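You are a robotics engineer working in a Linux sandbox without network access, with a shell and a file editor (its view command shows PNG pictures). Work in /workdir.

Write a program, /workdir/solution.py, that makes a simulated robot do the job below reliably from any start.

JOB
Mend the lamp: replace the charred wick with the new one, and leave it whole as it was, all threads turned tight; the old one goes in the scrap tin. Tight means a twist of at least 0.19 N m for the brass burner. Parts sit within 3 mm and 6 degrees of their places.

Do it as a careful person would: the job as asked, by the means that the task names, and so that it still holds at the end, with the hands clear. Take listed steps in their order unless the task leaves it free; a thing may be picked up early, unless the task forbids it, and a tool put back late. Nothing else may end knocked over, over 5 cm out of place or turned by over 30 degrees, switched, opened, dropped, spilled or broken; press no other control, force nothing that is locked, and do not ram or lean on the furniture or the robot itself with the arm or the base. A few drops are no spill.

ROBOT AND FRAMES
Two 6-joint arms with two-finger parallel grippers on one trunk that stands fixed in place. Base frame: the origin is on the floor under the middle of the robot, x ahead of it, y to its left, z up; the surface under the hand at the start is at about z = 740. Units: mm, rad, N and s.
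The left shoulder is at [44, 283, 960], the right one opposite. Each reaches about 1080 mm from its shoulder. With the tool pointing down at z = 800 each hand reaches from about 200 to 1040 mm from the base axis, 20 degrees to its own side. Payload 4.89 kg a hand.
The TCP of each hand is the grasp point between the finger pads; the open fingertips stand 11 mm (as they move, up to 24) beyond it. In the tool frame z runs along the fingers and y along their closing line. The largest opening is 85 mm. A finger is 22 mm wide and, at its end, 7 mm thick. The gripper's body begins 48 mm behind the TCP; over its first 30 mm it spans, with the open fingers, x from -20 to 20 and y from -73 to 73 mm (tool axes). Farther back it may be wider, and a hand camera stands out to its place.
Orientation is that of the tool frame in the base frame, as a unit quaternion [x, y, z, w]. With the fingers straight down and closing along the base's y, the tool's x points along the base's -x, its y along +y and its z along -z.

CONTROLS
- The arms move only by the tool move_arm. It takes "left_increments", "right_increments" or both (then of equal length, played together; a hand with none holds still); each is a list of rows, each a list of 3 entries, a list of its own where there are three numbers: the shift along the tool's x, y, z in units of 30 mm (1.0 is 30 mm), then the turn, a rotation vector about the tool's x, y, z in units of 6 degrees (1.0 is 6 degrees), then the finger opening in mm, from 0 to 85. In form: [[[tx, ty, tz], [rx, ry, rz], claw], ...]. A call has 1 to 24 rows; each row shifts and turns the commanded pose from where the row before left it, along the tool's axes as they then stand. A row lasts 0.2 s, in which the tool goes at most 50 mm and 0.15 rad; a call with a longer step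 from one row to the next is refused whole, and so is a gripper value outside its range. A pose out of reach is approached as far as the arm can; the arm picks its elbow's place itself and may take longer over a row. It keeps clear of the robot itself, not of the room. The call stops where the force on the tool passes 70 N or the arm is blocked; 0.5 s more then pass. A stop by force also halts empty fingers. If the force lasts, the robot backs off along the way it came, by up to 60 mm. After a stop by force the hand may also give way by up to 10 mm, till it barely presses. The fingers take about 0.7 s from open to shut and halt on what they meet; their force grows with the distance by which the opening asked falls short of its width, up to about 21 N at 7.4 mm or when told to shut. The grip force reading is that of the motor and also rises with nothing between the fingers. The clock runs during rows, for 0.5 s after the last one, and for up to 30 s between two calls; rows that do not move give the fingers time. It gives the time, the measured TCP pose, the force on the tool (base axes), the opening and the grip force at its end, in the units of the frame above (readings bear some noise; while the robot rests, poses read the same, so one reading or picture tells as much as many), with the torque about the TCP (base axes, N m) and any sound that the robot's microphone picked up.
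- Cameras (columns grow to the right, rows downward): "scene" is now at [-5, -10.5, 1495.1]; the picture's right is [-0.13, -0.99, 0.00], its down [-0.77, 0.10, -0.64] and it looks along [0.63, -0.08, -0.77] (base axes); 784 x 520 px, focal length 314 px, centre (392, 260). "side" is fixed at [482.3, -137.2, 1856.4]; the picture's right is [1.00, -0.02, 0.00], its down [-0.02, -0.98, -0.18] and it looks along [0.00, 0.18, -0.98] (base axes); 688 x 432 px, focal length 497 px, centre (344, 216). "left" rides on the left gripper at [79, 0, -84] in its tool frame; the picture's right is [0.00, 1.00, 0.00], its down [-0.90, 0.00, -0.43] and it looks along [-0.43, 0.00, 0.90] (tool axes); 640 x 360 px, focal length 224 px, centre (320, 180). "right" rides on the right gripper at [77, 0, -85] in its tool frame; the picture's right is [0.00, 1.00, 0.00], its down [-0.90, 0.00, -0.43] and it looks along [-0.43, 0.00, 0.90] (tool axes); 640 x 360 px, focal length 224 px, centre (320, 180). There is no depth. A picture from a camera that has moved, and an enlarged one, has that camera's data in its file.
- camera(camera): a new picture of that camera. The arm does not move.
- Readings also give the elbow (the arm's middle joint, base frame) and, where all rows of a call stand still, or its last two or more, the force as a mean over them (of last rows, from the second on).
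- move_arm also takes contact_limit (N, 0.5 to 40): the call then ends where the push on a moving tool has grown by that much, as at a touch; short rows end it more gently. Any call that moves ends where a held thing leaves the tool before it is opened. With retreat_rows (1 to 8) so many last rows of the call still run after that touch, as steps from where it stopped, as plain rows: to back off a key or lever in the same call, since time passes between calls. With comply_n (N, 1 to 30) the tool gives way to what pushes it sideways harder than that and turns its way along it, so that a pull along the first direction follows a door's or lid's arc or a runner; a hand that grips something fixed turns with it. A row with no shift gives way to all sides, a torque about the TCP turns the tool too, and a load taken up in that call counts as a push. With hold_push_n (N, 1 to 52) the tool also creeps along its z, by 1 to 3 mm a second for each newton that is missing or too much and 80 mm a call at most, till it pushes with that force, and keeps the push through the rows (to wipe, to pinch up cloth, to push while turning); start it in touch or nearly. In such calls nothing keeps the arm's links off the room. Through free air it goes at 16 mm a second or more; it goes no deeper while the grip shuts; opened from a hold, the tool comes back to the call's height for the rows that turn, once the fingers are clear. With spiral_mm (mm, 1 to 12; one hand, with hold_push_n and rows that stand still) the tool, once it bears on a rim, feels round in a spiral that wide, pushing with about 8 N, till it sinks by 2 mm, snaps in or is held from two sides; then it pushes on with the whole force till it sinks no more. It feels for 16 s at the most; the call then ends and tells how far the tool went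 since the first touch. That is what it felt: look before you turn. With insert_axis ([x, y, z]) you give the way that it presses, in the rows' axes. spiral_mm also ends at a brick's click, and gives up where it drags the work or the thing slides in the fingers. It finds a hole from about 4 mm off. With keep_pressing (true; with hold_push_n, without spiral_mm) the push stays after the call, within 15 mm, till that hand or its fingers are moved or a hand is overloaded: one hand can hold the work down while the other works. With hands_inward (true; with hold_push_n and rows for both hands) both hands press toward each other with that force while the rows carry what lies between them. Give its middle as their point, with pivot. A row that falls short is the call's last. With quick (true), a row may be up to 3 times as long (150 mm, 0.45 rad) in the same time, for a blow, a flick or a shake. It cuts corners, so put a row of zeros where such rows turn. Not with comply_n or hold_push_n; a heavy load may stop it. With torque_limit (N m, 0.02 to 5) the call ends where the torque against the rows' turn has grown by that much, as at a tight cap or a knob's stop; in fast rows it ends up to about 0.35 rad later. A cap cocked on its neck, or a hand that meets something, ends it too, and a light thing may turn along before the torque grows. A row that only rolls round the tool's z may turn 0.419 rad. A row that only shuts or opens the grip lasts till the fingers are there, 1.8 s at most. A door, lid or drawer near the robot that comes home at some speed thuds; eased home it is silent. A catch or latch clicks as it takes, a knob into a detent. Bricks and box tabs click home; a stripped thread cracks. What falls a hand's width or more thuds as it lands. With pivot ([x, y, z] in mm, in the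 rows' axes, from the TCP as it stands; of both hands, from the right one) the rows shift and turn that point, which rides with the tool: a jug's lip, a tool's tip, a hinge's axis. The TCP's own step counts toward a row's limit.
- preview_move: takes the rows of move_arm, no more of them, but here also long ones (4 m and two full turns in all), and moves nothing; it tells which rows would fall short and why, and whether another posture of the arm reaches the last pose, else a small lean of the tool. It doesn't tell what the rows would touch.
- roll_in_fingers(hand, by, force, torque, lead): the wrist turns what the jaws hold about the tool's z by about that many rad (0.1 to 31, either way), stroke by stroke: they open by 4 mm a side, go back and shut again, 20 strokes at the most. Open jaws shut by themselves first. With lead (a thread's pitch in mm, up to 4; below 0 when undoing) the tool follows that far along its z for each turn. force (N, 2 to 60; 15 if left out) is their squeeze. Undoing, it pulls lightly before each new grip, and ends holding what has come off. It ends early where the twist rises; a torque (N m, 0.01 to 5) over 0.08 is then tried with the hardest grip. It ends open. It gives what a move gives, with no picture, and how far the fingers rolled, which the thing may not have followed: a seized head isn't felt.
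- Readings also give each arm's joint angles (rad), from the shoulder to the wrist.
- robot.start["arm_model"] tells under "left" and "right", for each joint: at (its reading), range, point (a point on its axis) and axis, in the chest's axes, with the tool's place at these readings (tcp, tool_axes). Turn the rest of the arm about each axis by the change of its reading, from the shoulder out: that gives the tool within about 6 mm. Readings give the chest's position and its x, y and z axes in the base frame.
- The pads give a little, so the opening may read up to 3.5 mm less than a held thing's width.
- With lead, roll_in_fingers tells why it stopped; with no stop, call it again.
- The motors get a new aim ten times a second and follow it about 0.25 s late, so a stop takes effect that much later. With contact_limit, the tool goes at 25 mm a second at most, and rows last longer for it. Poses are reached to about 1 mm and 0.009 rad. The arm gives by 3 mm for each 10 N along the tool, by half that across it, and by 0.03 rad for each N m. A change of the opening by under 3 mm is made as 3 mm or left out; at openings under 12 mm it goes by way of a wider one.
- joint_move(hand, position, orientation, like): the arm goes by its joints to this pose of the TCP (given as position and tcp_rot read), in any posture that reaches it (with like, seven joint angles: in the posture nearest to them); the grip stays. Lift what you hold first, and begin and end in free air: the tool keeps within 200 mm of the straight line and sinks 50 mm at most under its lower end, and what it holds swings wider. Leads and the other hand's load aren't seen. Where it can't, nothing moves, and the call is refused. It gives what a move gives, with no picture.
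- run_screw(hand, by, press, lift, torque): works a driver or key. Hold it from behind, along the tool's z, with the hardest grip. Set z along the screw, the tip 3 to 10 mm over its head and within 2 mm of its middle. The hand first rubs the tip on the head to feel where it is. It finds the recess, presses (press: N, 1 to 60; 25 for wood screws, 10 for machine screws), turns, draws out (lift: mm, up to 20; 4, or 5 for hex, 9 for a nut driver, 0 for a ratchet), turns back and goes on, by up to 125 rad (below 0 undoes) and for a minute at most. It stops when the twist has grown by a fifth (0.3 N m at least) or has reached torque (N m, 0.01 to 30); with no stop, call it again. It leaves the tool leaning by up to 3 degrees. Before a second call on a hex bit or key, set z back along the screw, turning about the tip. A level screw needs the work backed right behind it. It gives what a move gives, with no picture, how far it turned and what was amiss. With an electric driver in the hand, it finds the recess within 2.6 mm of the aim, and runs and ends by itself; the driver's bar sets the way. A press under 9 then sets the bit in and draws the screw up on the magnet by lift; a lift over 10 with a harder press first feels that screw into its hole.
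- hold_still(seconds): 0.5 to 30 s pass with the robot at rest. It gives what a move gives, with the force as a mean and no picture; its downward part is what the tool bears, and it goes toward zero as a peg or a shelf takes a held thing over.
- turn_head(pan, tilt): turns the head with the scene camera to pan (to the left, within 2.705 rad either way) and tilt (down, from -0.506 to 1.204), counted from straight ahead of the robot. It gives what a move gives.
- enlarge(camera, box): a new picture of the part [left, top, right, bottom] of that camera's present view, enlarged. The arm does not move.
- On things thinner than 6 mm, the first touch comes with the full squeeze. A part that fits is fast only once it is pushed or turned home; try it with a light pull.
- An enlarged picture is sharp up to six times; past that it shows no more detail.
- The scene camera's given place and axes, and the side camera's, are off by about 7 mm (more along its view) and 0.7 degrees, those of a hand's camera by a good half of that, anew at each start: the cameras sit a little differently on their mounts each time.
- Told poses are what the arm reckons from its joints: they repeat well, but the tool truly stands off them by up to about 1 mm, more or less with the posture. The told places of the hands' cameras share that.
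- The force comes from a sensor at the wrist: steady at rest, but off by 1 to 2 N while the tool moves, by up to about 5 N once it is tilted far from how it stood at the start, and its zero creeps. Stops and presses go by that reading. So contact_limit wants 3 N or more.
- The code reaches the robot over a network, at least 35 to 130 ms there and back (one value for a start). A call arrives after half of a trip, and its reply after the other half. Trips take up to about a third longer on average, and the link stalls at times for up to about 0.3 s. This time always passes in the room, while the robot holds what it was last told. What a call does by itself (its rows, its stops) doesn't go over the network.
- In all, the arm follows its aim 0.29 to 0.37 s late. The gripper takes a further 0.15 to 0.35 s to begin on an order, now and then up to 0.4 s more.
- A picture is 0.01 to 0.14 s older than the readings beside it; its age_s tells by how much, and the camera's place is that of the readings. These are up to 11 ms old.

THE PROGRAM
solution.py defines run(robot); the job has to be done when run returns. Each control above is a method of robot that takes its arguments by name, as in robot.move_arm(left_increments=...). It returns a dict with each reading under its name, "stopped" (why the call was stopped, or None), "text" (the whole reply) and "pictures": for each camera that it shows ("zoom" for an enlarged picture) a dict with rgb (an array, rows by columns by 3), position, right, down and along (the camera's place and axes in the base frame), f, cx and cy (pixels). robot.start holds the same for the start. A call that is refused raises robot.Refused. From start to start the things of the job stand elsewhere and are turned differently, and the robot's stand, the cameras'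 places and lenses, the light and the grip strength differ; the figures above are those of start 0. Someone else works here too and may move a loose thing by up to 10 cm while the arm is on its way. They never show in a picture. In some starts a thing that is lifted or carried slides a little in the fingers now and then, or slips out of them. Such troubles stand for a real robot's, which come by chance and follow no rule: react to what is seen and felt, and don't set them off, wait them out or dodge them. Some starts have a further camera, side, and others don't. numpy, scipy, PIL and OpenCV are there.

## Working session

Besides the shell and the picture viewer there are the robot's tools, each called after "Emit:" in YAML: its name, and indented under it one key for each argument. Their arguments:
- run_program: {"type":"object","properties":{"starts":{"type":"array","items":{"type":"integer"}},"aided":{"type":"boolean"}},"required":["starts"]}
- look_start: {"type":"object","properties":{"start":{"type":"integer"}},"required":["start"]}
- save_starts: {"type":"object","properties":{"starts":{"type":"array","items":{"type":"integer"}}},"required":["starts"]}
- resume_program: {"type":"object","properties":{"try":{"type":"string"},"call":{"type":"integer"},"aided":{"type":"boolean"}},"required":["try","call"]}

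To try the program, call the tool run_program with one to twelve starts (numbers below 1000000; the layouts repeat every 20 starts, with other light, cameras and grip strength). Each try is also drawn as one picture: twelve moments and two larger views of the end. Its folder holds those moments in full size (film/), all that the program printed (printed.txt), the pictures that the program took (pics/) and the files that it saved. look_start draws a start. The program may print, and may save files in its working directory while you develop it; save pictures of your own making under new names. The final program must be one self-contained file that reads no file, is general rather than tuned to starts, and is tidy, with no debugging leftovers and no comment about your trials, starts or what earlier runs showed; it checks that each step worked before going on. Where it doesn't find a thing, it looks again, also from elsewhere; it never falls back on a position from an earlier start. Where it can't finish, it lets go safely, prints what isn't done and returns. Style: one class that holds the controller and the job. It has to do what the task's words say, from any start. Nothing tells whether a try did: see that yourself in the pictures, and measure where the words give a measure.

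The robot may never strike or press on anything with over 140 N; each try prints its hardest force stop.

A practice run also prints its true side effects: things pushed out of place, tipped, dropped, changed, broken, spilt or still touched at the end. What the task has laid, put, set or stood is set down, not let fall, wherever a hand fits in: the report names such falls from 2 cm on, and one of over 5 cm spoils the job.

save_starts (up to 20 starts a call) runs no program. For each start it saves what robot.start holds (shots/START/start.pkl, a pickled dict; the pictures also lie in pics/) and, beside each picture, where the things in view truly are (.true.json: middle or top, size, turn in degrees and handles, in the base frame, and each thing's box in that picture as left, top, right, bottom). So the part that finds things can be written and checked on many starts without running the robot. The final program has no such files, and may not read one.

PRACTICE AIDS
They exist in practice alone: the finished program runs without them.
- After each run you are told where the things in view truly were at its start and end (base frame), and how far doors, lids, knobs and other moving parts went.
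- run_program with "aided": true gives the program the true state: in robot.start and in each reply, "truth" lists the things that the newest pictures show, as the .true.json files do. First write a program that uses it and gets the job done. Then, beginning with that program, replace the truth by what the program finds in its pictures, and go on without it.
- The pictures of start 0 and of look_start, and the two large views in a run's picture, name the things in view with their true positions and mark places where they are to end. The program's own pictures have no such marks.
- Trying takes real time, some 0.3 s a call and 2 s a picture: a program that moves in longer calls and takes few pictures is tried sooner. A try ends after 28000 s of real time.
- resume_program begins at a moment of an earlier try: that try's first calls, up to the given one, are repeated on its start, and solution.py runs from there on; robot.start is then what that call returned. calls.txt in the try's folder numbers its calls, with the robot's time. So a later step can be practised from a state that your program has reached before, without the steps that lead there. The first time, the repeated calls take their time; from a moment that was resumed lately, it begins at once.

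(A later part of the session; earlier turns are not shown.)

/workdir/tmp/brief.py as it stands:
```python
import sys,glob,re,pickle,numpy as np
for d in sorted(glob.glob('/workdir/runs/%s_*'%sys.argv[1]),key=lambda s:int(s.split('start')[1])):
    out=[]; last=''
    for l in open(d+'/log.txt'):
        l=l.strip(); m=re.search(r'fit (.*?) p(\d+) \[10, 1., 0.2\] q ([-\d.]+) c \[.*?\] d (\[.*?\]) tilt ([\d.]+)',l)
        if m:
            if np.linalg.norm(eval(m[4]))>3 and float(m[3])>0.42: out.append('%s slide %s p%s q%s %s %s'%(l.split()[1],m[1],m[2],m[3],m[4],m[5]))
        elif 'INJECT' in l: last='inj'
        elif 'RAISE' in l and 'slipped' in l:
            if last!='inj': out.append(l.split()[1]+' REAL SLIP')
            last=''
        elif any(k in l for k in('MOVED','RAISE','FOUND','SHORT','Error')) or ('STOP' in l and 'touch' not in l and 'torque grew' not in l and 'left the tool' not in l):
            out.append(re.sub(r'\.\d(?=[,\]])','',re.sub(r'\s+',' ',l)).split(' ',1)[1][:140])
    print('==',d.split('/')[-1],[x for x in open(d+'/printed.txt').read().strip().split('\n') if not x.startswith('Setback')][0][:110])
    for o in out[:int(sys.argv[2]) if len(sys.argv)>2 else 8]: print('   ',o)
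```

```bash
cd /workdir/tmp && python brief.py 027 2>&1 | head -120; wc -l head.py body.py debug.py; cat build.sh
```

```text
== 027_start112 The lamp is mended.
    c49 REAL SLIP
    c56 FOUND chimney [752, 158, 896] axis [0, 0, 1] truth None None stack 3
    c226 slide shade check_load p69 q0.62 [0.0, 0.5, -4.9] 0.16
== 027_start113 The lamp is mended.
    c146 SHORT [386, -447, 1138] for [389, -449, 1140] [-0.51, -0.47, 0, 1.94, 1.47, 1.57, -0]
    c146 RAISE the arm does not get where it should
    c152 FOUND burner [655, 321, 764] axis [0, 0, 1] truth None None stack 1
== 027_start114 The lamp is mended.
== 027_start115 The lamp is mended.
== 027_start116 The lamp is mended.
== 027_start117 The lamp is mended.
    c129 slide new wick check_load p42 q0.43 [1.7, 0.3, 14.1] 1.58
== 027_start118 The lamp is mended.
== 027_start119 The lamp is mended.
    c32 REAL SLIP
    c39 FOUND shade [704, -59, 890] axis [0, 0, 1] truth None None stack 4
    c135 RAISE the hand met something on its way to the new wick
    c142 FOUND new wick [623, 233, 755] axis [0, 0, 1] truth None None stack 0
    c148 RAISE the hand met something on its way to the new wick
    c155 FOUND new wick [623, 233, 755] axis [0, 0, 1] truth None None stack 0
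    c237 RAISE the shade is not where it was
    c244 FOUND shade [592, 147, 792] axis [0, 0, 1] truth None None stack 3
== 027_start120 The lamp is mended.
== 027_start121 The lamp is mended.
== 027_start122 The lamp is mended.
    c149 RAISE the burner is not where it was
    c156 FOUND burner [596, -51, 764] axis [0, 0, 1] truth None None stack 1
    c227 slide shade check_load p70 q0.49 [-0.2, 0.5, -9.8] 2.72
    c233 slide shade check_load p72 q0.59 [1.9, 1.8, -2.5] 0.55
== 027_start123 The lamp is mended.
  547 head.py
  801 body.py
  127 debug.py
 1475 total
#!/bin/bash
cd /workdir/tmp
if [ "$1" = final ]; then cat head.py body.py > ../solution.py; else cat head.py body.py debug.py | sed "s/^_INJECT = 0.0/_INJECT = ${1:-0.0}/; s/^_NEAR = 0/_NEAR = ${7:-0}/; s/^_ON, _LO, _HI, _EACH, _TIP = .*/_ON, _LO, _HI, _EACH, _TIP = '${2:-}', ${3:-20}, ${4:-420}, ${5:-2}, ${6:-0}/" > ../solution.py; fi
python -m py_compile ../solution.py && rm -rf ../__pycache__ && wc -l ../solution.py
```

```bash
cd /workdir/tmp && cat head.py
```

```text
"""Mend an oil lamp: take it apart, change its wick and put it together again.

Lengths are in mm and angles in rad, in the robot's base frame unless said otherwise.
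The lamp's parts are solids of revolution; they are found by fitting their outlines
to the edges in the pictures of the hand cameras.
"""
from contextlib import suppress
from types import SimpleNamespace as Record

import cv2
import numpy as np
from scipy.ndimage import gaussian_filter1d
from scipy.optimize import least_squares
from scipy.spatial.transform import Rotation

UP = np.array([0.0, 0.0, 1.0])
HANDS = {"left": 1.0, "right": -1.0}
TABLE = 740.0            # height of the table top
BACKDROP = 270.0         # height of the leaflets that stand along its back
CLUTTER = 80.0           # height allowed for anything else on it
PITCH = 2.0              # of the burner's thread
THREAD_TURN = 4 * np.pi  # from the start of that thread till it is tight
TIGHT = 0.31             # N m, well over what is asked and under what turns the font along
PINCH = 14.0             # how far beyond the TCP the pads bear on a part
FINGERTIP = 25.0         # how far beyond the TCP the fingers reach at most
HOVER = 65.0             # how far above its grip the hand stops to look at a part
FAINTEST = 0.012         # the slope of brightness at which an edge counts half
SEEN = 0.33              # the least quality of a fit that counts as seeing the thing
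SURE = 0.42              # the same for a thing that was searched for
PLAIN = 0.6              # the quality at which no better fit is looked for
PATIENCE = 12            # how many setbacks are put right before giving up

# The arm: upper arm and forearm together, stretched and folded, the wrist's offset and link, and the tool.
ARM_SPAN, ARM_FOLD, WRIST_OFFSET, WRIST_LINK, TOOL_LENGTH = 817.0, 220.0, 127.0, 100.0, 242.0
YAWS = np.radians(np.arange(-165, 166, 15))
SPINS = np.radians([0, -12, 12, -24, 24])
SLIGHT_LEANS = np.radians([0, 8, 15, 22])

# A map of the table top.
CELL = 4.0
CELLS = np.stack(np.meshgrid(np.arange(200, 1200, CELL), np.arange(-800, 800, CELL), [TABLE],
                             indexing="ij"), -1)[:, :, 0]


# ---------------------------------------------------------------- the things of the job
# A profile lists the corners of a thing's side as (radius, level). Rings are its round edges as
# (radius, level, half the arc that shows, in degrees). A part sits seat above the table when it is
# on the lamp, with so much play; the TCP holds it at the level grip, where it is width wide. It
# can be held at up to steepest degrees to its axis, and may come to rest at the given tilts;
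# the last of these is the one at which it is laid down for a new grip.

def shape(height, radius, rings, contour=(), faintest=FAINTEST):
    """The edges that a round thing shows."""
    return Record(height=height, radius=radius, rings=rings, sides=list(zip(contour[:-1], contour[1:])), faintest=faintest)


def solid(name, profile, rings, contour=(), side_rings=None, under_rings=None, faintest=FAINTEST,
          seat=0, tilts=(), **handling):
    """A round thing that shows rings and contour from above, and other rings and its profile from elsewhere."""
    radius, height = np.max(profile, 0)
    above = shape(height, radius, rings, contour, faintest)
    aside = shape(height, radius, side_rings, profile, faintest) if side_rings else above
    below = shape(height, radius, under_rings, contour, faintest) if under_rings else aside
    return Record(name=name, profile=np.array(profile), height=height, radius=radius, above=above, aside=aside,
                  below=below, seat=seat, tilts=np.radians(tilts), base=None, axis=UP, dropped=False, **handling)


def whole_lamp():
    return shape(221, 64, [(28, 203, 180), (17.8, 221, 120), (64.2, 104, 90), (56, 2, 60)],
                 [(60, 104), (60, 123), (54, 151), (39, 171), (27.5, 180)])


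def font():
    return solid("font", [(56, 0), (56, 60), (23, 87), (7, 115)], [(6.8, 115, 180), (19.1, 87, 110), (23, 76, 80)])


def wick(name, width, charred):
    profile = [(12.6, 0), (12.3, 30)]
    return solid(name, profile, [(12.25, 30, 180), (9.5, 30, 180), (12.6, 10, 70), (12.6, 0, 70)], profile,
                 [(12.25, 30, 85), (12.6, 10, 80), (12.6, 0, 85)],
                 [(12.6, 0, 180), (9.6, 0, 180), (12.6, 10, 70), (12.25, 30, 70)],
                 seat=87, play=1.0, grip=37, width=width, opening=48, steepest=135, tilts=[180, 90], charred=charred)


def burner():
    return solid("burner", [(23, 0), (64.2, 14), (64.2, 26), (14.6, 49)],
                 [(9.0, 49, 180), (50.8, 17, 180), (14.6, 47, 180), (62, 26, 180), (64.4, 26, 180)],
                 under_rings=[(63.5, 14, 180), (50.4, 14, 180), (14.2, 7, 180), (21, 0, 180), (24.9, 0, 180)],
                 seat=78, play=1.5, grip=38.4, width=54.2, opening=68, steepest=45, tilts=[18, 35, 55, 157, 180])


def chimney():
    return solid("chimney", [(22.2, 0), (22.3, 23), (29.6, 42.5), (29.2, 56.5), (18.2, 83), (17.7, 130)],
                 [(17.8, 130, 180), (15.75, 130, 180), (29.8, 45, 80), (22.5, 0, 45)], [(17.7, 88), (17.7, 128)],
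                 [(17.8, 130, 180), (22.2, 0, 180)], faintest=FAINTEST / 4,
                 seat=91, play=2.0, grip=114, width=34.1, opening=60, steepest=120, tilts=[30, 55, 80, 98.7])


def shade():
    return solid("shade", [(58.5, 0), (60.5, 25), (54.5, 53), (39, 73), (27.4, 82), (27.6, 105)],
                 [(28.03, 105, 180), (24.88, 105, 180), (60.5, 25, 75)], [(60.5, 25), (54.5, 53), (39, 73), (27.5, 82)],
                 [(28, 105, 70), (60.1, 20.5, 60), (59.7, 15, 60), (58.5, 0, 70)],
                 seat=98, play=2.0, grip=103, width=53.6, opening=80, steepest=90, tilts=[25, 55, 102, 117])


def scrap_tin():
    return solid("tin", [(82, 0), (82, 22)], [(82, 22, 180)], half=np.array([64.0, 49.0]), floor=4.0, yaw=0.0)


# ---------------------------------------------------------------- geometry

def length(v):
    return np.linalg.norm(v, axis=-1)


def unit(v):
    return v / np.maximum(length(v), 1e-9)[..., None]


def turn_by(vector):
    return Rotation.from_rotvec(vector).as_matrix()


def turn_of(matrix):
    return Rotation.from_matrix(matrix).as_rotvec()


def at_height(point, z):
    return np.array([point[0], point[1], z], float)


def tool_down(yaw, lean=0.0):
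    """The tool pointing down, with its camera behind it and its tip leaning toward yaw."""
    return turn_by(yaw * UP) @ np.diag([-1.0, 1.0, -1.0]) @ turn_by([0, -lean, 0])


def yaw_of(rotation):
    return np.arctan2(-rotation[0, 1], rotation[1, 1])


def tilted(axis):
    """The shortest turn from the vertical to axis."""
    side = np.cross(UP, axis) + [1e-7, 0, 0]
    return turn_by(unit(side) * np.arctan2(length(side), axis[2]))


def grip_pose(part, base, axis, yaw, lean):
    """The tool's pose for holding a part; yaw and lean count as if the part stood upright."""
    rotation = tilted(axis) @ tool_down(yaw, lean)
    along, across = (FINGERTIP - PINCH) * np.array([np.cos(lean), abs(np.sin(lean))])
    pinch = base + (part.grip - FINGERTIP + along + across) * axis
    if abs(lean) > 0.5:
        # The fingers' corners must not stand out beyond the side on which the part may lie.
        inward = unit(rotation[:, 2] - np.cos(lean) * -axis)
        pinch = pinch - max(0.0, abs(along) + across + 2 - part.width / 2) * inward
    return pinch - PINCH * rotation[:, 2], rotation


def resting(part, places, tilt, heading):
    """Bases and axes of a part that rests on the given places with its top tilted toward heading."""
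    axes = np.stack(np.broadcast_arrays(np.sin(tilt) * np.cos(heading), np.sin(tilt) * np.sin(heading), np.cos(tilt)), -1)
    lift = (part.profile @ [np.sin(tilt), -np.cos(tilt)]).max()
    return places - part.height / 2 * axes * [1, 1, 0] + lift * UP, axes


def middle(thing):
    return thing.base + thing.height / 2 * thing.axis


def columns(thing):
    """Upright columns that together take in a thing, or the walls of the tin: x, y, radius, top."""
    if thing.name == "tin":
        corners = thing.half * [(1, 1), (-1, 1), (-1, -1), (1, -1), (1, 1)]
        rim = np.linspace(corners[:-1], corners[1:], 16).reshape(-1, 2) @ turn_by(thing.yaw * UP)[:2, :2].T
        return np.c_[thing.base[:2] + rim, np.tile([2, TABLE + thing.height], (len(rim), 1))]
    radii, levels = np.linspace(thing.profile[:-1], thing.profile[1:], 4).reshape(-1, 2).T
    centres = thing.base + levels[:, None] * thing.axis
    return np.c_[centres[:, :2], radii, centres[:, 2] + radii * length(thing.axis[:2])]


def lowest_point(thing, base, axis):
    return base[2] + (thing.profile @ [-length(axis[:2]), axis[2]]).min()


def hand_body(opening):
    """The hand as spheres in the tool frame: x, y, z, radius."""
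    pad = opening / 2
    tip = np.sqrt(57.5 ** 2 - (pad - 5.5) ** 2) - 33
    finger = np.array([(1, -7), (2, -20), (6, -33), (16, -42), (25, -51)]) + [pad, tip]
    finger = np.vstack([finger, np.linspace(finger[-1], (62, -80), 4)[1:]])
    return np.array([(x, side * y, z, 7) for x in (-6, 6) for side in (-1, 1) for y, z in finger] + [
        (0, 22, -70, 22), (0, -22, -70, 22), (0, 0, -100, 43), (0, 0, -150, 45), (0, 0, -TOOL_LENGTH, 60),
        (80, 0, -100, 36)])


OPEN_HAND = hand_body(85)


def waypoints(start, goal, step, turn):
    """Poses from start to goal; the yaw never passes the wrist's end stop."""
    yaws = yaw_of(start[1]), yaw_of(goal[1])
    first, last = (turn_by(-yaw * UP) @ pose[1] for yaw, pose in zip(yaws, (start, goal)))
    shift, spin, tilt = goal[0] - start[0], yaws[1] - yaws[0], turn_of(first.T @ last)
    count = int(np.ceil(max(length(shift) / step, (abs(spin) + length(tilt)) / turn, 1)))

    def shares(size, least):
        # The arm ignores very small steps, so a small change is made in fewer rows.
        steps = np.clip(size // least, 1, count)
        return np.ceil(np.arange(count + 1) * steps / count) / steps

    return [(start[0] + a * shift, turn_by((yaws[0] + b * spin) * UP) @ first @ turn_by(c * tilt))
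            for a, b, c in zip(shares(length(shift), 0.15), shares(abs(spin), 0.01), shares(length(tilt), 0.01))]


def grid(centre, half, step):
    ticks = np.arange(-int(half / step), int(half / step) + 1) * step
    return centre + np.stack(np.meshgrid(ticks, ticks, [0.0]), -1).reshape(-1, 3)


def peaks(places, values, apart, count):
    """The indices of the best places, no two of them closer than apart."""
    values = np.array(values, float)
    for _ in range(count):
        if len(values) and np.isfinite(values.max()):
            best = values.argmax()
            values[length(places - places[best]) < apart] = -np.inf
            yield best


# ---------------------------------------------------------------- pictures

def make_view(picture, mount):
    axes = np.column_stack([picture[key] for key in ("right", "down", "along")])
    view = Record(image=np.sqrt(picture["rgb"].astype(np.float32) / 255), fields={}, hidden=None,
                  f=picture["f"], centre=np.array([picture["cx"], picture["cy"]]) - 0.5,
                  told=(np.array(picture["position"], float), turn_by(turn_of(axes))))
    return remount(view, mount)


def remount(view, mount):
    """Correct the told pose of the camera by mount: a shift and a turn in its own axes."""
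    position, axes = view.told
    view.position, view.axes = position + axes @ mount[:3], axes @ turn_by(mount[3:])
    return view


def project(view, points):
    local = (points - view.position) @ view.axes
    return view.centre + view.f * local[..., :2] / np.maximum(local[..., 2:], 1.0)


def in_frame(view, pixels, margin=2.0):
    size = np.array(view.image.shape[1::-1])
    return ((pixels > margin) & (pixels < size - 1 - margin)).all(-1)


def sample(image, pixels, border=cv2.BORDER_REPLICATE):
    flat = pixels.reshape(-1, 2).astype(np.float32)
    block = np.resize(flat, (-(-len(flat) // 1024), 1024, 2))
    values = cv2.remap(image, block, None, cv2.INTER_LINEAR, borderMode=border)
    return values.reshape(-1, image.shape[2])[:len(flat)].reshape(*pixels.shape[:-1], -1)


def slopes(image):
    return [cv2.Sobel(image, cv2.CV_32F, *order) / 8 for order in ((1, 0), (0, 1))]


def edge_field(view, blur, faintest):
    """The direction of the edges as a doubled angle, spread over blur pixels."""
    level = round(2 * np.log2(max(blur, 0.5)))
    if (level, faintest) not in view.fields:
        blur = 2 ** (level / 2)
        fine = float(np.clip(blur / 2, 0.7, 2.0))
        gx, gy = slopes(fine * cv2.GaussianBlur(view.image, (0, 0), fine))
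        xx, yy, xy = (gx * gx).sum(-1), (gy * gy).sum(-1), (gx * gy).sum(-1)
        field = np.dstack([xx - yy, 2 * xy]) / (xx + yy + faintest ** 2)[..., None]
        if view.hidden is not None:
            field[view.hidden] = 0
        view.fields[level, faintest] = cv2.GaussianBlur(field, (0, 0), blur)
    return view.fields[level, faintest]


def hide(view, things, ground):
    """Leave out of account the edges of these things, and all that is not seen against the ground's points."""
    mask = np.ones(view.image.shape[:2], np.uint8)
    pixels = project(view, ground)
    cv2.fillConvexPoly(mask, cv2.convexHull(pixels[in_frame(view, pixels, -50)].astype(np.int32)), 0)
    for thing in things:
        rings = shape(thing.height, thing.radius, [(radius + 3, level, 180) for radius, level in thing.profile])
        pixels = project(view, outline(rings, thing.base[None], thing.axis[None], view.position, 24)[0][0])
        cv2.fillConvexPoly(mask, cv2.convexHull(np.clip(pixels, -1e4, 1e4).astype(np.int32)), 1)
    view.hidden, view.fields = mask > 0, {}


def outline(form, bases, axes, eye, count):
    """Points on the edges of a shape, their tangents and whether they show, for many poses."""
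    height = ((eye - bases) * axes).sum(-1)[:, None]
    aside = eye - bases - height * axes
    distance = length(aside)[:, None] + 1e-6
    ones = np.ones((len(bases), 1))
    pieces = []
    for radius, level, arc in form.rings:
        n = max(4, int(count * arc / 180))
        angle = ones * np.radians(arc) * ((np.arange(n) + 0.5) * 2 / n - 1)
        pieces.append((np.tile([radius, level, 0, 0, 1], (n, 1)), angle, np.isfinite(angle)))
    for (r0, z0), (r1, z1) in form.sides:
        n = max(2, int(count * np.hypot(r1 - r0, z1 - z0) / (4 * form.radius)))
        rows = [r0, z0, r1 - r0, z1 - z0, 0] + np.outer((np.arange(n) + 0.5) / n, [r1 - r0, z1 - z0, 0, 0, 0])
        cosine = (rows[:, 0] - (rows[:, 1] - height) * (r1 - r0) / (z1 - z0)) / distance
        for sign in (1, -1):
            pieces.append((rows, sign * np.arccos(np.clip(cosine, -1, 1)), np.abs(cosine) < 0.95))
    rows, angles, shown = zip(*pieces)
    radius, level, out, up, around = np.vstack(rows).T[..., None]
    angle = np.hstack(angles)[..., None]
    toward = unit(aside + [1e-6, 0, 0])[:, None]
    across = np.cross(axes[:, None], toward)
    outward = np.cos(angle) * toward + np.sin(angle) * across
    sideways = np.cos(angle) * across - np.sin(angle) * toward
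    points = bases[:, None] + radius * outward + level * axes[:, None]
    return points, unit(out * outward + up * axes[:, None] + around * sideways), np.hstack(shown)


def agreement(view, points, tangents, shown, tolerance, faintest=FAINTEST):
    """How well edges run along the given points, from -1 to 1, for many poses."""
    pixels = project(view, points)
    u, v = np.moveaxis(unit(project(view, points + 0.1 * tangents) - pixels), -1, 0)
    blur = tolerance * view.f / np.median(length(points[:, 0] - view.position))
    field = sample(edge_field(view, blur, faintest), pixels, cv2.BORDER_CONSTANT)
    match = field[..., 0] * (v * v - u * u) - field[..., 1] * 2 * u * v
    return (match * shown).sum(-1) / np.maximum(shown.sum(-1), 1)


def score(form, view, bases, axes, tolerance, count=24):
    axes = np.broadcast_to(axes, bases.shape)
    batches = (outline(form, bases[k:k + 3000], axes[k:k + 3000], view.position, count) for k in range(0, len(bases), 3000))
    return np.concatenate([agreement(view, *batch, tolerance, form.faintest) for batch in batches])


def match_edges(form, view, base, axis, reach):
    """For each point of the outline the nearest clear edge: its pixel, its normal, if there is one."""
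    points, tangents, shown = (x[0] for x in outline(form, base[None], axis[None], view.position, 72))
    pixels = project(view, points)
    along = unit(project(view, points + 0.1 * tangents) - pixels)
    normal = along[:, ::-1] * [1, -1]
    span = max(2.0, reach * view.f / np.median(length(points - view.position)))
    steps = np.arange(-np.ceil(span) - 3, np.ceil(span) + 3.1, 0.5)
    lines = pixels[:, None] + steps[:, None] * normal[:, None]
    strip = np.mean([sample(view.image, lines + k * along[:, None]) for k in range(-2, 3)], 0)
    slope = 2 * length(gaussian_filter1d(strip, 2.0, axis=1, order=1, mode="nearest"))
    inner = slope[:, 1:-1]
    merit = ((inner >= slope[:, :-2]) & (inner > slope[:, 2:]) & (np.abs(steps[1:-1]) <= span)) \
        * np.minimum(inner, 0.05) * np.exp(-(steps[1:-1] / span) ** 2)
    best = merit.argmax(1) + 1
    before, top, after = (slope[np.arange(len(best)), best + k] for k in (-1, 0, 1))
    shift = steps[best] + 0.25 * (before - after) / np.minimum(before - 2 * top + after, -1e-9)
    found = shown & (merit.max(1) > 0) & (top > 0.6 * form.faintest) & in_frame(view, pixels, span)
    return pixels + np.where(found, shift, 0)[:, None] * normal, normal, found


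def misfit(form, view, base, axis, edges):
    """How far the matched edges lie off the outline, in mm."""
    points = outline(form, base[None], axis[None], view.position, 72)[0][0]
    pixels, normal, found = edges
    return (((project(view, points) - pixels) * normal).sum(-1) * length(points - view.position) / view.f)[found]


def posed(form, base, axis, changes):
    """Poses after changes: three shifts, and two tilts about the shape's top."""
    side = unit(np.cross(axis, [1.0, 0, 0] if abs(axis[0]) < 0.9 else [0, 1.0, 0]))
    axes = unit(axis + changes[:, 3:4] * np.cross(side, axis) + changes[:, 4:5] * side)
    return base + changes[:, :3] + form.height * (axis - axes), axes


def fit(form, view, base, axis, aside, rise=0.0, tilt=0.0):
    """The pose within the given bounds that suits the picture best, and how well it does."""
    spread = np.array([aside, aside, rise, tilt, tilt], float)
    lever = np.array([1, 1, 1] + [max(form.height, form.radius) / 2] * 2)
    random = np.random.default_rng(0)
    step = 0.3
    while (count := np.prod(np.maximum(spread * lever / step, 1))) > 4000:
        step *= 1.2
    changes = np.vstack([np.zeros(5), random.uniform(-1, 1, (int(count) + 200, 5)) * spread])
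    while True:
        best = changes[np.argsort(-score(form, view, *posed(form, base, axis, changes), step))[:24]]
        if step <= 0.3:
            break
        jitter = random.normal(size=(24, 24, 5)) * np.minimum(0.7 * step / lever, spread / 2)
        jitter[:, 0] = 0
        changes = np.clip((best[:, None] + jitter).reshape(-1, 5), -spread, spread)
        step *= 0.75

    def pose(share):
        return [x[0] for x in posed(form, base, axis, share[None] * spread)]

    share = best[0] / np.maximum(spread, 1e-9)
    for reach in (0.8, 0.6):
        edges = match_edges(form, view, *pose(share), reach)
        share = least_squares(lambda s: np.r_[misfit(form, view, *pose(s), edges) / 0.15, s],
                              share, loss="soft_l1", max_nfev=12).x
    base, axis = pose(share)
    return Record(base=base, axis=axis, quality=score(form, view, base[None], axis, 0.3, 72)[0])


def best_first(fits):
    return sorted(fits, key=lambda found: -found.quality)


def aspect(thing, view, base, axis):
    """The edges that a thing at this pose shows in a view."""
    facing = unit(view.position - base - thing.height / 2 * axis) @ axis
    return thing.above if facing > 0.6 else thing.below if facing < -0.6 else thing.aside


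def guesses(thing, view, places, tilt):
    """The few poses with this tilt, resting on one of the places, that suit a view best."""
    step = min(np.sqrt(thing.height) * (0.7 if tilt else 0.4), 0.15 * np.sqrt(len(places)))
    headings = max(1.0, np.pi * thing.height * np.sin(tilt) / step)
    random = np.random.default_rng(0)
    count = int(len(places) * (CELL / step) ** 2 * headings) + 1
    spots = random.choice(places, count) + random.uniform(-0.5, 0.5, (count, 3)) * [CELL, CELL, 0]
    bases, axes = resting(thing, spots, tilt, random.uniform(-np.pi, np.pi, count))
    edges = thing.above if tilt < 0.9 else thing.aside if tilt < 2.3 else thing.below
    values = score(edges, view, bases, axes, step, 12)
    for k in peaks(bases, values, 4 * step, 3):
        spot, heading, spread = spots[k], np.arctan2(axes[k, 1], axes[k, 0]), step
        while spread > min(1.0, step / 3):
            tries = spot + random.normal(size=(300, 3)) * [spread, spread, 0]
            turns = heading + random.normal(size=300) * 2 * spread / thing.height
            spread *= 0.6
            merits = score(edges, view, *resting(thing, tries, tilt, turns), spread)
            spot, heading = tries[merits.argmax()], turns[merits.argmax()]
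        base, axis = resting(thing, spot, tilt, heading)
        yield Record(base=base, axis=axis, quality=merits.max())


def likeliest(thing, view, options):
    """The guesses for several pairs of places and tilt, the best first."""
    return best_first(pose for option in options for pose in guesses(thing, view, *option))


def warmth(colours):
    return np.log((colours[..., 0] + 0.02) / (colours[..., 2] + 0.02))


def brass_specks(view, places, size):
    """How much warmer in colour a thing of this size at each place is than nearly all that is round it."""
    centres = places + size * UP
    image = cv2.GaussianBlur(view.image, (0, 0), 0.3 * size * view.f / (view.position[2] - TABLE))
    around = [warmth(sample(image, project(view, centres + turn_by(angle * UP) @ [2 * size, 0, 0])))
              for angle in np.arange(0, 2 * np.pi, 0.4)]
    pixels = project(view, centres)
    shown = in_frame(view, pixels, 8) & (sample(np.float32(view.hidden)[..., None], pixels)[..., 0] == 0)
    return shown * (warmth(sample(image, pixels)) - np.percentile(around, 85, axis=0))


def judge_wick(wick, view, found):
    """Turn the fit of a wick so that the brass band is at its base; doubt it if the colours are not this wick's."""
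    toward = unit(view.position - found.base - wick.height / 2 * found.axis)
    facing, side = toward @ found.axis, unit(np.cross(toward, found.axis))
    table = np.median(view.image, (0, 1))

    def colour(radius, arc, *levels):
        angles = np.linspace(-arc, arc, 9)[:, None, None]
        ring = radius * (np.cos(angles) * np.cross(found.axis, side) + np.sin(angles) * side)
        return np.median(sample(view.image, project(view, found.base + ring + np.outer(levels, found.axis))), (0, 1))

    if abs(facing) > 0.92:
        end = colour(wick.radius - 1.6, 2.8, wick.height * (facing > 0))
        brass = warmth(end) - warmth(table) > 0.18
        reverse = brass == (facing > 0)
        suits = brass or (end.mean() < 0.8 * table.mean()) == wick.charred
    else:
        band, waist, tip = (colour(wick.radius, 0.6, level - 3, level, level + 3) for level in (5, 15, 25))
        reverse = warmth(tip) > warmth(band)
        band, tip = (tip, band) if reverse else (band, tip)
        sooty = tip.mean() ** 2 < 0.79 * waist.mean() * table.mean()
        suits = warmth(band) - warmth(tip) > 0.1 and sooty == wick.charred
    if reverse:
        found.base, found.axis = found.base + wick.height * found.axis, -found.axis
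    found.quality -= 0.05 * reverse + 0.25 * (not suits)


def judge_glass(part, view, found):
    """Trust the fit of a glass part the more, the greener it is than the table beside it."""
    side = unit(np.cross(view.position - found.base, found.axis))
    levels = np.linspace(0.1, 0.9, 11)[:, None] * part.height
    radii = np.interp(levels, part.profile[:, 1], part.profile[:, 0])
    inside, beside = (np.median(sample(view.image, project(view, found.base + levels * found.axis + np.array(
        [out * side, -out * side]))), (0, 1)) for out in (0.6 * radii, radii + 8))
    tint = np.log(inside[1] / inside[0] * beside[0] / beside[1])
    found.quality += np.clip(8 * (tint - 0.018), -0.15, 0.12)


def fit_mount(form, views, base):
    """The error of a camera's mount, and the place of an upright shape that all its views show."""
    fits = [fit(form, view, base, UP, 14, 10) for view in views]
    good = [(view, found.base) for view, found in zip(views, fits) if found.quality > SURE]
    if len(good) < 4:
        return None
    views, bases = zip(*good)
    state = np.r_[np.zeros(6), base[:2]]
    for reach in (0.8, 0.6):
        edges = [match_edges(form, view, place, UP, reach) for view, place in zip(views, bases)]

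        def errors(x):
            place = at_height(x[6:], base[2])
            return np.concatenate([x[:3] / 3, x[3:6] / 0.007] + [
                misfit(form, remount(view, x[:6]), place, UP, e) / 0.15 for view, e in zip(views, edges)])

        state = least_squares(errors, state, loss="soft_l1", x_scale=[1, 1, 1, 0.003, 0.003, 0.003, 1, 1]).x
        typical = 0.15 * np.median(np.abs(errors(state)))
        bases = [at_height(state[6:], base[2])] * len(views)
    return (state[:6], bases[0]) if typical < 0.25 else None


def tin_score(tin, view, places, tolerance):
    """How well the tin's rim matches at each place, and the yaw at which it does so best."""
    run, ends = np.linspace(-0.8, 0.8, 7), np.ones(7)
    rim = np.vstack([np.c_[run, ends], np.c_[run, -ends], np.c_[ends, run], np.c_[-ends, run]]) * tin.half
    along = np.repeat(np.eye(2), 14, 0)
    shown = np.ones((len(places), len(rim)), bool)
    yaws = np.arange(0, np.pi, tolerance / 30)
    values = np.array([agreement(view, places[:, None] + rim @ turn + tin.height * UP, along @ turn, shown, tolerance)
                       for turn in (turn_by(yaw * UP)[:, :2].T for yaw in yaws)])
    return values.max(0), yaws[values.argmax(0)]


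def disc(radius):
    size = 2 * round(radius / CELL) + 1
    return cv2.getStructuringElement(cv2.MORPH_ELLIPSE, (size, size))


def bare_table(view, near):
    """The cells of the map that show the bare top on which near stands."""
    pixels = project(view, CELLS)
    top = sample(cv2.GaussianBlur(view.image, (0, 0), 0.8), pixels)
    light = 2 * np.log(cv2.GaussianBlur(top, (0, 0), 1.0) + 0.05)
    smooth = (np.hypot(*slopes(light.mean(-1))) < 0.04) & in_frame(view, pixels) \
        & (np.hypot(*slopes(light[..., 0] - light[..., 2])) < 0.02)
    count, labels = cv2.connectedComponents(cv2.erode(np.uint8(smooth), disc(8)), connectivity=4)
    distance = length(CELLS[..., :2] - near[:2])
    votes = np.bincount(labels[(distance > 60) & (distance < 100)], minlength=count)
    votes[0] = 0
    keep = (votes > 0.3 * votes.max()) & (np.bincount(labels.ravel()) * CELL ** 2 > 150 ** 2)
    return cv2.dilate(np.uint8(keep[labels]), disc(12)) > 0
```

```bash
cd /workdir/tmp && sed -n 1,420p body.py
```

```text
# ---------------------------------------------------------------- the controller and the job

class LampMender:
    """Takes the lamp apart, changes the wick and builds the lamp up again, with one hand at a time."""

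    def __init__(self, robot):
        self.robot = robot
        self.reading = robot.start
        self.aim = {hand: self.measured(hand) for hand in HANDS}
        self.claw = {hand: 85.0 for hand in HANDS}
        self.mount = {}      # for each hand, the measured error of its camera's mount
        self.hand = None     # the hand at work
        self.moving = None   # the part that it is busy with
        self.load = None     # what it holds, with its pose in the tool frame
        self.font, self.tin = font(), scrap_tin()
        self.old_wick, self.new_wick = self.wicks = wick("charred wick", 23.7, True), wick("new wick", 25.2, False)
        self.burner, self.chimney, self.shade = burner(), chimney(), shade()
        self.stack = [self.old_wick, self.burner, self.chimney, self.shade]    # what is on the lamp
        self.wanted = [self.new_wick, self.burner, self.chimney, self.shade]   # what is to be on it
        self.things = [self.font, self.tin, self.old_wick] + self.wanted
        self.tight = True        # whether the burner is screwed down
        self.scrapped = False    # whether the charred wick has been put in the tin
        self.bare = self.top = self.littered = np.zeros(CELLS.shape[:2], bool)
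        self.wall = self.clutter = None
        self.blocked = []        # grips on the way to which the hand has met something

    # ------------------------------------------------------------ the job

    def mend(self):
        try:
            self.find_lamp()
            self.survey()
            self.work()
            print("The lamp is mended.")
        except Exception as trouble:
            undone = [f"the {part.name} is not fitted" for part in self.wanted[self.fitted():]] \
                + ["the charred wick is not in the tin"] * (not self.scrapped)
            print(f"Stopped: {trouble}. Not done: {'; '.join(undone)}.")
        self.withdraw()

    def work(self):
        """Move one part after another, each time the one that the state of things calls for."""
        setbacks, troubled = 0, False
        for _ in range(8 + 3 * PATIENCE):
            try:
                if troubled:
                    self.recover(self.moving)
                    troubled = False
                step = self.next_step()
                if step is None:
                    return
                self.moving = part = step[0]
                fell_on_lamp = part.dropped and part in self.stack
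                self.bring(*step)
                if fell_on_lamp:
                    self.check_lamp()
            except (RuntimeError, self.robot.Refused) as trouble:
                setbacks, troubled = setbacks + (5 if troubled else 1), True
                if setbacks > PATIENCE:
                    raise
                print(f"Setback: {trouble}.")
        raise RuntimeError("the parts do not stay in their places")

    def fitted(self):
        """How many parts, from the bottom up, are on the lamp as they should be."""
        right = [part is wanted and self.seated(part) and not part.dropped and (self.tight or part is not self.burner)
                 for part, wanted in zip(self.stack, self.wanted)]
        return (right + [False]).index(False)

    def next_step(self):
        """The part to move next and the way to put it down; None when all is done."""
        done = self.fitted()
        if len(self.stack) > done:
            part = self.stack[-1]
        elif not self.scrapped:
            part = self.old_wick
        elif done < len(self.wanted):
            part = self.wanted[done]
        else:
            return None
        for other in self.wanted:
            if other is not part and other not in self.stack and not self.parked(other):
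                return other, self.set_aside
        if part is self.old_wick:
            return part, self.put_in_tin
        due = self.scrapped and part is self.wanted[done] and part not in self.stack
        return part, self.put_on_lamp if due else self.set_aside

    def bring(self, part, put):
        """Hand a part to put; if no grip will do for that, set it down on the way or move what hems it in."""
        neighbours = [other for other in self.wanted if other is not part and other not in self.stack
                      and length(middle(other) - middle(part)) < other.radius + 150]
        neighbours.sort(key=lambda other: length(middle(other) - middle(part)) - other.radius)
        for thing, purpose in [(part, put)] + [(other, self.set_aside) for other in neighbours]:
            for way, goal, leans in self.routes(thing, purpose):
                grasp = self.plan(thing, goal, leans)
                if grasp:
                    self.moving = thing
                    self.pick(thing, *grasp)
                    return way(goal)
        self.blocked = []
        if part is not self.old_wick or not self.in_tin(part):
            raise RuntimeError(f"no hand can get at the {part.name}")
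        self.scrapped = True

    def routes(self, part, put):
        """Where the part might go next, best first: how to put it down, its pose there, the grips allowed."""
        fallen = part.axis[2] < 0.85
        leans = np.radians(np.arange(-part.steepest, part.steepest + 1, 7.5))
        slight = [0.0] if part is self.burner else SLIGHT_LEANS
        if put == self.put_in_tin:
            floor = self.tin.base + self.tin.floor * UP
            yield (put, resting(part, floor, np.pi / 2, self.wall.yaw), leans) if fallen else (put, (floor, UP), slight)
        elif put == self.put_on_lamp and not fallen:
            yield put, (self.seat(part), UP), slight
        crews = [[self.hand], HANDS, set(HANDS) - {self.hand}] if fallen or put == self.set_aside else [HANDS]
        spots = [spot for hands in crews for spot in self.parking_spots(part, hands)
                 if not self.standing(part) or length(spot - part.base) > 50]
        for spot in spots:
            yield self.set_aside, (spot, UP), leans if fallen else slight
        for spot in spots if fallen and part is not self.burner else []:
            for side in (1, -1):
                yield self.set_aside, resting(part, spot, part.tilts[-1], self.wall.yaw + side * np.pi / 2), leans

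    def recover(self, part):
        """After a setback with this part: free the hand and see where the part is."""
        if self.load:
            self.rule_out(self.load_pose()[0])
        for spot in self.parking_spots(part, [self.hand]):
            if self.load:
                with suppress(RuntimeError):
                    return self.set_aside((spot, UP))
        if self.load:
            raise RuntimeError(f"there is no place to set the {part.name} down")
        self.grip(part.opening)
        self.locate(part)
        if part not in self.stack:
            self.check_lamp()

    def check_lamp(self):
        """See that the topmost part of the lamp has not been knocked out of its place."""
        part = ([self.font] + self.stack)[-1]
        self.look_at(part.base, 0, 0, part.seat + part.height + 130)
        if not self.sight(part):
            self.locate(part)

    def withdraw(self):
        """End with the hand empty and clear of everything."""
        if self.hand is None:
            return
        if self.load:
            with suppress(RuntimeError):
                self.move(at_height(self.aim[self.hand][0], TABLE + 20), step=5, rest=0, contact_limit=4)
        if self.claw[self.hand] == 0:
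            self.load = None
            self.grip(80)
        position, rotation = self.aim[self.hand]
        self.move(at_height(position, max(position[2], self.travel_height(None, rotation))), step=20, rest=0)
        rotation = tool_down(np.clip(yaw_of(rotation), -1.5, 1.5))
        self.move(self.within_reach(at_height(position, TABLE + 340), rotation), rotation)

    # ------------------------------------------------------------ where things are

    def seat(self, part):
        return self.font.base + part.seat * UP

    def seated(self, thing):
        return thing is self.font or (thing in self.stack and thing.axis is UP and thing.base[2] == TABLE + thing.seat
                                      and length(thing.base - self.seat(thing)) < 3.5)

    def standing(self, thing):
        return thing.axis is UP and thing.base[2] == TABLE

    def parked(self, part):
        return self.standing(part) and length(part.base - self.font.base) > part.radius + self.burner.radius + 12

    def note(self, thing, base, axis=UP):
        """Remember a thing's pose, and whether that is on the lamp."""
        if length(axis - UP) < 0.07:
            for level in (TABLE, TABLE + thing.seat):
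                if abs(base[2] - level) < 2.5:
                    base, axis = at_height(base, level), UP
        if self.seated(thing) and axis is UP and base[2] == thing.base[2]:
            shift = base - thing.base
            for part in [self.font] + self.stack:
                part.base = part.base + shift
        thing.base, thing.axis = base, axis
        if thing is self.font or thing is self.tin:
            return
        on_lamp = base[2] > TABLE + 50 and length((middle(thing) - self.font.base)[:2]) < 70
        if on_lamp != (thing in self.stack):
            self.stack = [part for part in self.stack if part is not thing] + [thing] * bool(on_lamp)

    def in_tin(self, thing):
        offset = (middle(thing) - self.tin.base) @ turn_by(self.tin.yaw * UP)
        return bool((np.abs(offset) < [*self.tin.half - 8, 26]).all())

    # ------------------------------------------------------------ picking and placing

    def pick(self, part, hand, yaw, lean):
        """Take a part and lift it clear, looking again before each move."""
        def look(aside):
            if not self.sight(part, aside):
                raise RuntimeError(f"the {part.name} is not where it was")
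            return grip_pose(part, part.base, part.axis, yaw, lean)

        self.use(hand)
        position, rotation = grip_pose(part, part.base, part.axis, yaw, lean)
        self.travel(position + HOVER * UP, rotation, part.opening)
        planned = position
        position, rotation = look(15)
        if length(position - planned) > 2:
            self.move(position + HOVER * UP, rotation)
        if not self.move(position, rotation, step=5, contact_limit=5):
            self.blocked.append((position, rotation))
            raise RuntimeError(f"the hand met something on its way to the {part.name}")
        planned = position
        position, rotation = look(8)
        if length(position - planned) > 1:
            self.move(position, rotation, step=5, contact_limit=5)
        if abs(self.grip(0) - part.width) > 4:
            raise RuntimeError(f"the {part.name} is not between the fingers")
        look(8)
        if part is self.burner and part in self.stack and part.axis[2] > 0.99:
            self.unscrew()
        position, rotation = self.measured(hand)
        self.load = Record(part=part, lean=lean, base=(part.base - position) @ rotation, axis=part.axis @ rotation)
        self.stack = [other for other in self.stack if other is not part]
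        if not self.move(at_height(position, max(position[2], self.travel_height(part, rotation))), step=12):
            raise RuntimeError(f"the {part.name} does not lift")

    def load_pose(self):
        position, rotation = self.measured(self.hand)
        return position + rotation @ self.load.base, rotation @ self.load.axis

    def check_load(self):
        """See how the part sits in the fingers now; it may have slid down a long way."""
        position, rotation = self.measured(self.hand)
        base, axis = self.load_pose()
        found = self.examine(self.load.part, base, axis, 10, 10, 0.2)
        if found.quality < PLAIN:
            found = best_first([found, self.examine(self.load.part, base - 18 * UP, axis, 10, 10, 0.2)])[0]
        if found.quality > SEEN:
            self.load.base, self.load.axis = (found.base - position) @ rotation, found.axis @ rotation

    def pose_for(self, base, axis, yaw):
        """The tool's pose at which the held part has this pose."""
        rotation = tilted(axis) @ tool_down(yaw, self.load.lean)
        rotation = turn_by(np.cross(rotation @ self.load.axis, axis)) @ rotation
        return base - rotation @ self.load.base, rotation

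    def release_yaw(self, base, axis):
        """The best yaw for setting the held part down at this pose."""
        yaws, costs = self.grip_costs(self.hand, self.load.part, base, axis, self.load.lean)
        costs += np.abs(yaws - yaw_of(self.aim[self.hand][1]))
        if not np.isfinite(costs.min()):
            raise RuntimeError(f"the hand cannot take the {self.load.part.name} there")
        return yaws[costs.argmin()]

    def lower(self, base, axis, overlap=0.0):
        """Lower the held part till it rests at this pose; overlap is how high it may meet something."""
        part, yaw = self.load.part, self.release_yaw(base, axis)
        entry = base + (overlap + 8) * UP
        self.travel(*self.pose_for(entry + (part.height + FINGERTIP - part.grip - 10) * UP, axis, yaw))
        for x, y in ((0, 0), (0, 0), (1, 0), (-1, 0), (0, 1), (0, -1)):
            self.check_load()
            nudge = turn_by(yaw * UP) @ [x, y, 0] * part.play
            self.move(*self.pose_for(entry + nudge, axis, yaw), step=12, rest=0)
            position = self.pose_for(base + nudge, axis, yaw)[0]
            if overlap < 50 or self.move(position + 14 * UP, step=5, rest=0, contact_limit=4):
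                self.move(position - 6 * UP, step=2.5, rest=0, contact_limit=6 if overlap else 4)
            if self.measured(self.hand)[0][2] < position[2] + (2 if axis is UP else 4):
                part.base, part.axis = base, axis
                return
            self.move(self.pose_for(entry + nudge, axis, yaw)[0], step=12)
        raise RuntimeError(f"the {part.name} does not go down into its place")

    def let_go(self):
        """Open, draw the fingers up off the part and see how it rests."""
        part, self.load, self.blocked = self.load.part, None, []
        part.dropped = False
        self.grip(part.opening)
        self.move(self.aim[self.hand][0] + HOVER * UP, step=12)
        found = self.examine(part, part.base, part.axis, 6, 6, 0.12)
        if found.quality < SEEN:
            raise RuntimeError(f"the {part.name} is not where it was put")
        self.note(part, found.base, found.axis)

    def set_aside(self, goal):
        self.lower(*goal)
        self.let_go()

    def put_in_tin(self, goal):
        base, axis = goal
        offset = base - self.tin.base
        self.travel(*self.pose_for(base + 125 * UP, axis, self.release_yaw(base, axis)))
        if not self.sight(self.tin):
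            self.locate(self.tin)
        self.lower(self.tin.base + offset, axis, 12)
        self.let_go()
        self.scrapped = self.in_tin(self.old_wick)

    def put_on_lamp(self, goal):
        part = self.load.part
        below = self.burner if self.burner in self.stack else self.font
        self.look_past_load(goal[0])
        if not self.sight(below):
            self.locate(below)
            self.look_past_load(self.seat(part))
            if not (self.sight(below) and self.seated(below)):
                raise RuntimeError("the lamp is not to be seen")
        rest = self.seat(part) + (part is self.burner) * PITCH * THREAD_TURN / (2 * np.pi) * UP
        highest = max(thing.base[2] + thing.height for thing in [self.font] + self.stack)
        self.lower(rest, UP, highest - rest[2])
        if part is self.burner:
            self.screw_in()
        else:
            self.let_go()

    def look_past_load(self, goal):
        """Go to where the camera sees the goal beside the held part."""
        part = self.load.part
        position, rotation = self.pose_for(goal, UP, self.release_yaw(goal, UP))
        position = at_height(position, self.travel_height(part, rotation))
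        sides = [position + sign * min(160, 3.5 * part.radius - 5) * rotation[:, 1] for sign in (1, -1)]
        best = max(sides, key=lambda p: min(self.spare_reach(self.hand, p, rotation), self.wall_gap(p) - part.radius, 30)
                   - 0.01 * length(p - self.aim[self.hand][0]))
        self.travel(self.within_reach(best, rotation), rotation)

    # ------------------------------------------------------------ the thread

    def stroke(self):
        """The least and the greatest yaw between which the hand can turn on the burner."""
        yaws, costs = self.grip_costs(self.hand, self.burner, self.seat(self.burner), UP, 0.0)
        free = np.isfinite(costs) & (np.abs(yaws - self.wall.yaw) < 1.6)
        low = high = int(np.where(free, np.abs(yaws - yaw_of(self.aim[self.hand][1])), np.inf).argmin())
        while free[low - 1]:
            low -= 1
        while free[high + 1]:
            high += 1
        if high - low < 2:
            raise RuntimeError("there is no room to turn the burner")
        return yaws[low], yaws[high]

    def regrip(self, yaw):
        """Take a new hold on the burner at this yaw; gives the torque that reads as none."""
        self.grip(self.burner.opening)
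        self.move(*grip_pose(self.burner, self.burner.base, UP, yaw, 0.0), turn=0.4)
        zero = self.sensed("ft_torque")[2]
        if abs(self.grip(0) - self.burner.width) > 4:
            raise RuntimeError("the burner is not between the fingers")
        return zero

    def roll(self, angle, **limits):
        """Turn the held burner, following its thread; gives the angle turned."""
        position, rotation = self.aim[self.hand]
        seat, base = self.seat(self.burner)[2], self.burner.base

        def rise(turned):
            return np.clip(base[2] + PITCH * turned / (2 * np.pi), seat, seat + PITCH * THREAD_TURN / (2 * np.pi)) - base[2]

        self.move(position + rise(angle) * UP, turn_by(angle * UP) @ rotation, rest=0, **limits)
        turned = yaw_of(self.aim[self.hand][1]) - yaw_of(rotation)
        self.burner.base = base + rise(turned) * UP
        return turned

    def unscrew(self):
        """Undo the burner, stroke by stroke, and end holding it once a light pull lifts it."""
        left = THREAD_TURN + 0.4 if self.tight else -0.1
        while left > -2 * THREAD_TURN:
            if left < 0:
                position = self.aim[self.hand][0]
                if self.move(position + 4 * UP, step=1, rest=0, contact_limit=6):
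                    self.burner.base = self.burner.base + 4 * UP
                    return
                self.move(position)
            low, high = self.stroke()
            self.regrip(low)
            pace, self.tight = 0.15 if self.tight else 0.3, False
            left -= max(self.roll(high - low, turn=pace), 0.5)
        raise RuntimeError("the burner does not come off")

    def screw_in(self):
        """Run the burner down its thread, then tighten it in small steps by the measured twist."""
        low, high = self.stroke()
        load, self.load = self.load, None
        self.stack.append(self.burner)
        zero = self.sensed("ft_torque")[2]
        turned, snug = 0.0, False
        while turned < 2 * THREAD_TURN:
            if not snug:
                pace = 0.3 if turned + high - low < THREAD_TURN - 0.7 else 0.13
                turned -= self.roll(low - yaw_of(self.aim[self.hand][1]), turn=pace, torque_limit=0.12)
                snug = bool(self.reading["stopped"])
            while snug and yaw_of(self.aim[self.hand][1]) > low + 0.04:
                turned -= self.roll(-0.04)
                if self.sensed("ft_torque")[2] - zero > TIGHT:
                    if turned < THREAD_TURN - np.pi:
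                        raise RuntimeError("the burner binds on its thread")
                    self.roll(-0.05)
                    self.burner.base, self.tight, self.load = self.seat(self.burner), True, load
                    return self.let_go()
            zero = self.regrip(high)
        raise RuntimeError("the burner does not get tight")

    # ------------------------------------------------------------ looking

    def picture(self):
        mount = self.mount.get(self.hand, np.zeros(6))
        return make_view(self.robot.camera(camera=self.hand)["pictures"][self.hand], mount)

    def close_up(self, form, base, axis, margin):
        """A view from the working hand, enlarged to show a shape at this pose with a margin round it."""
        hand, start = self.hand, self.robot.start
        mount = self.mount.get(hand, np.zeros(6))
        view = make_view(start["pictures"][hand], mount)
        (p0, r0), (p1, r1) = self.measured(hand, start), self.measured(hand)
        view.position, view.axes = p1 + r1 @ r0.T @ (view.position - p0), r1 @ r0.T @ view.axes
        points = outline(form, base[None], axis[None], view.position, 24)[0][0]
        pixels, size = project(view, points), np.array(view.image.shape[1::-1])
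```

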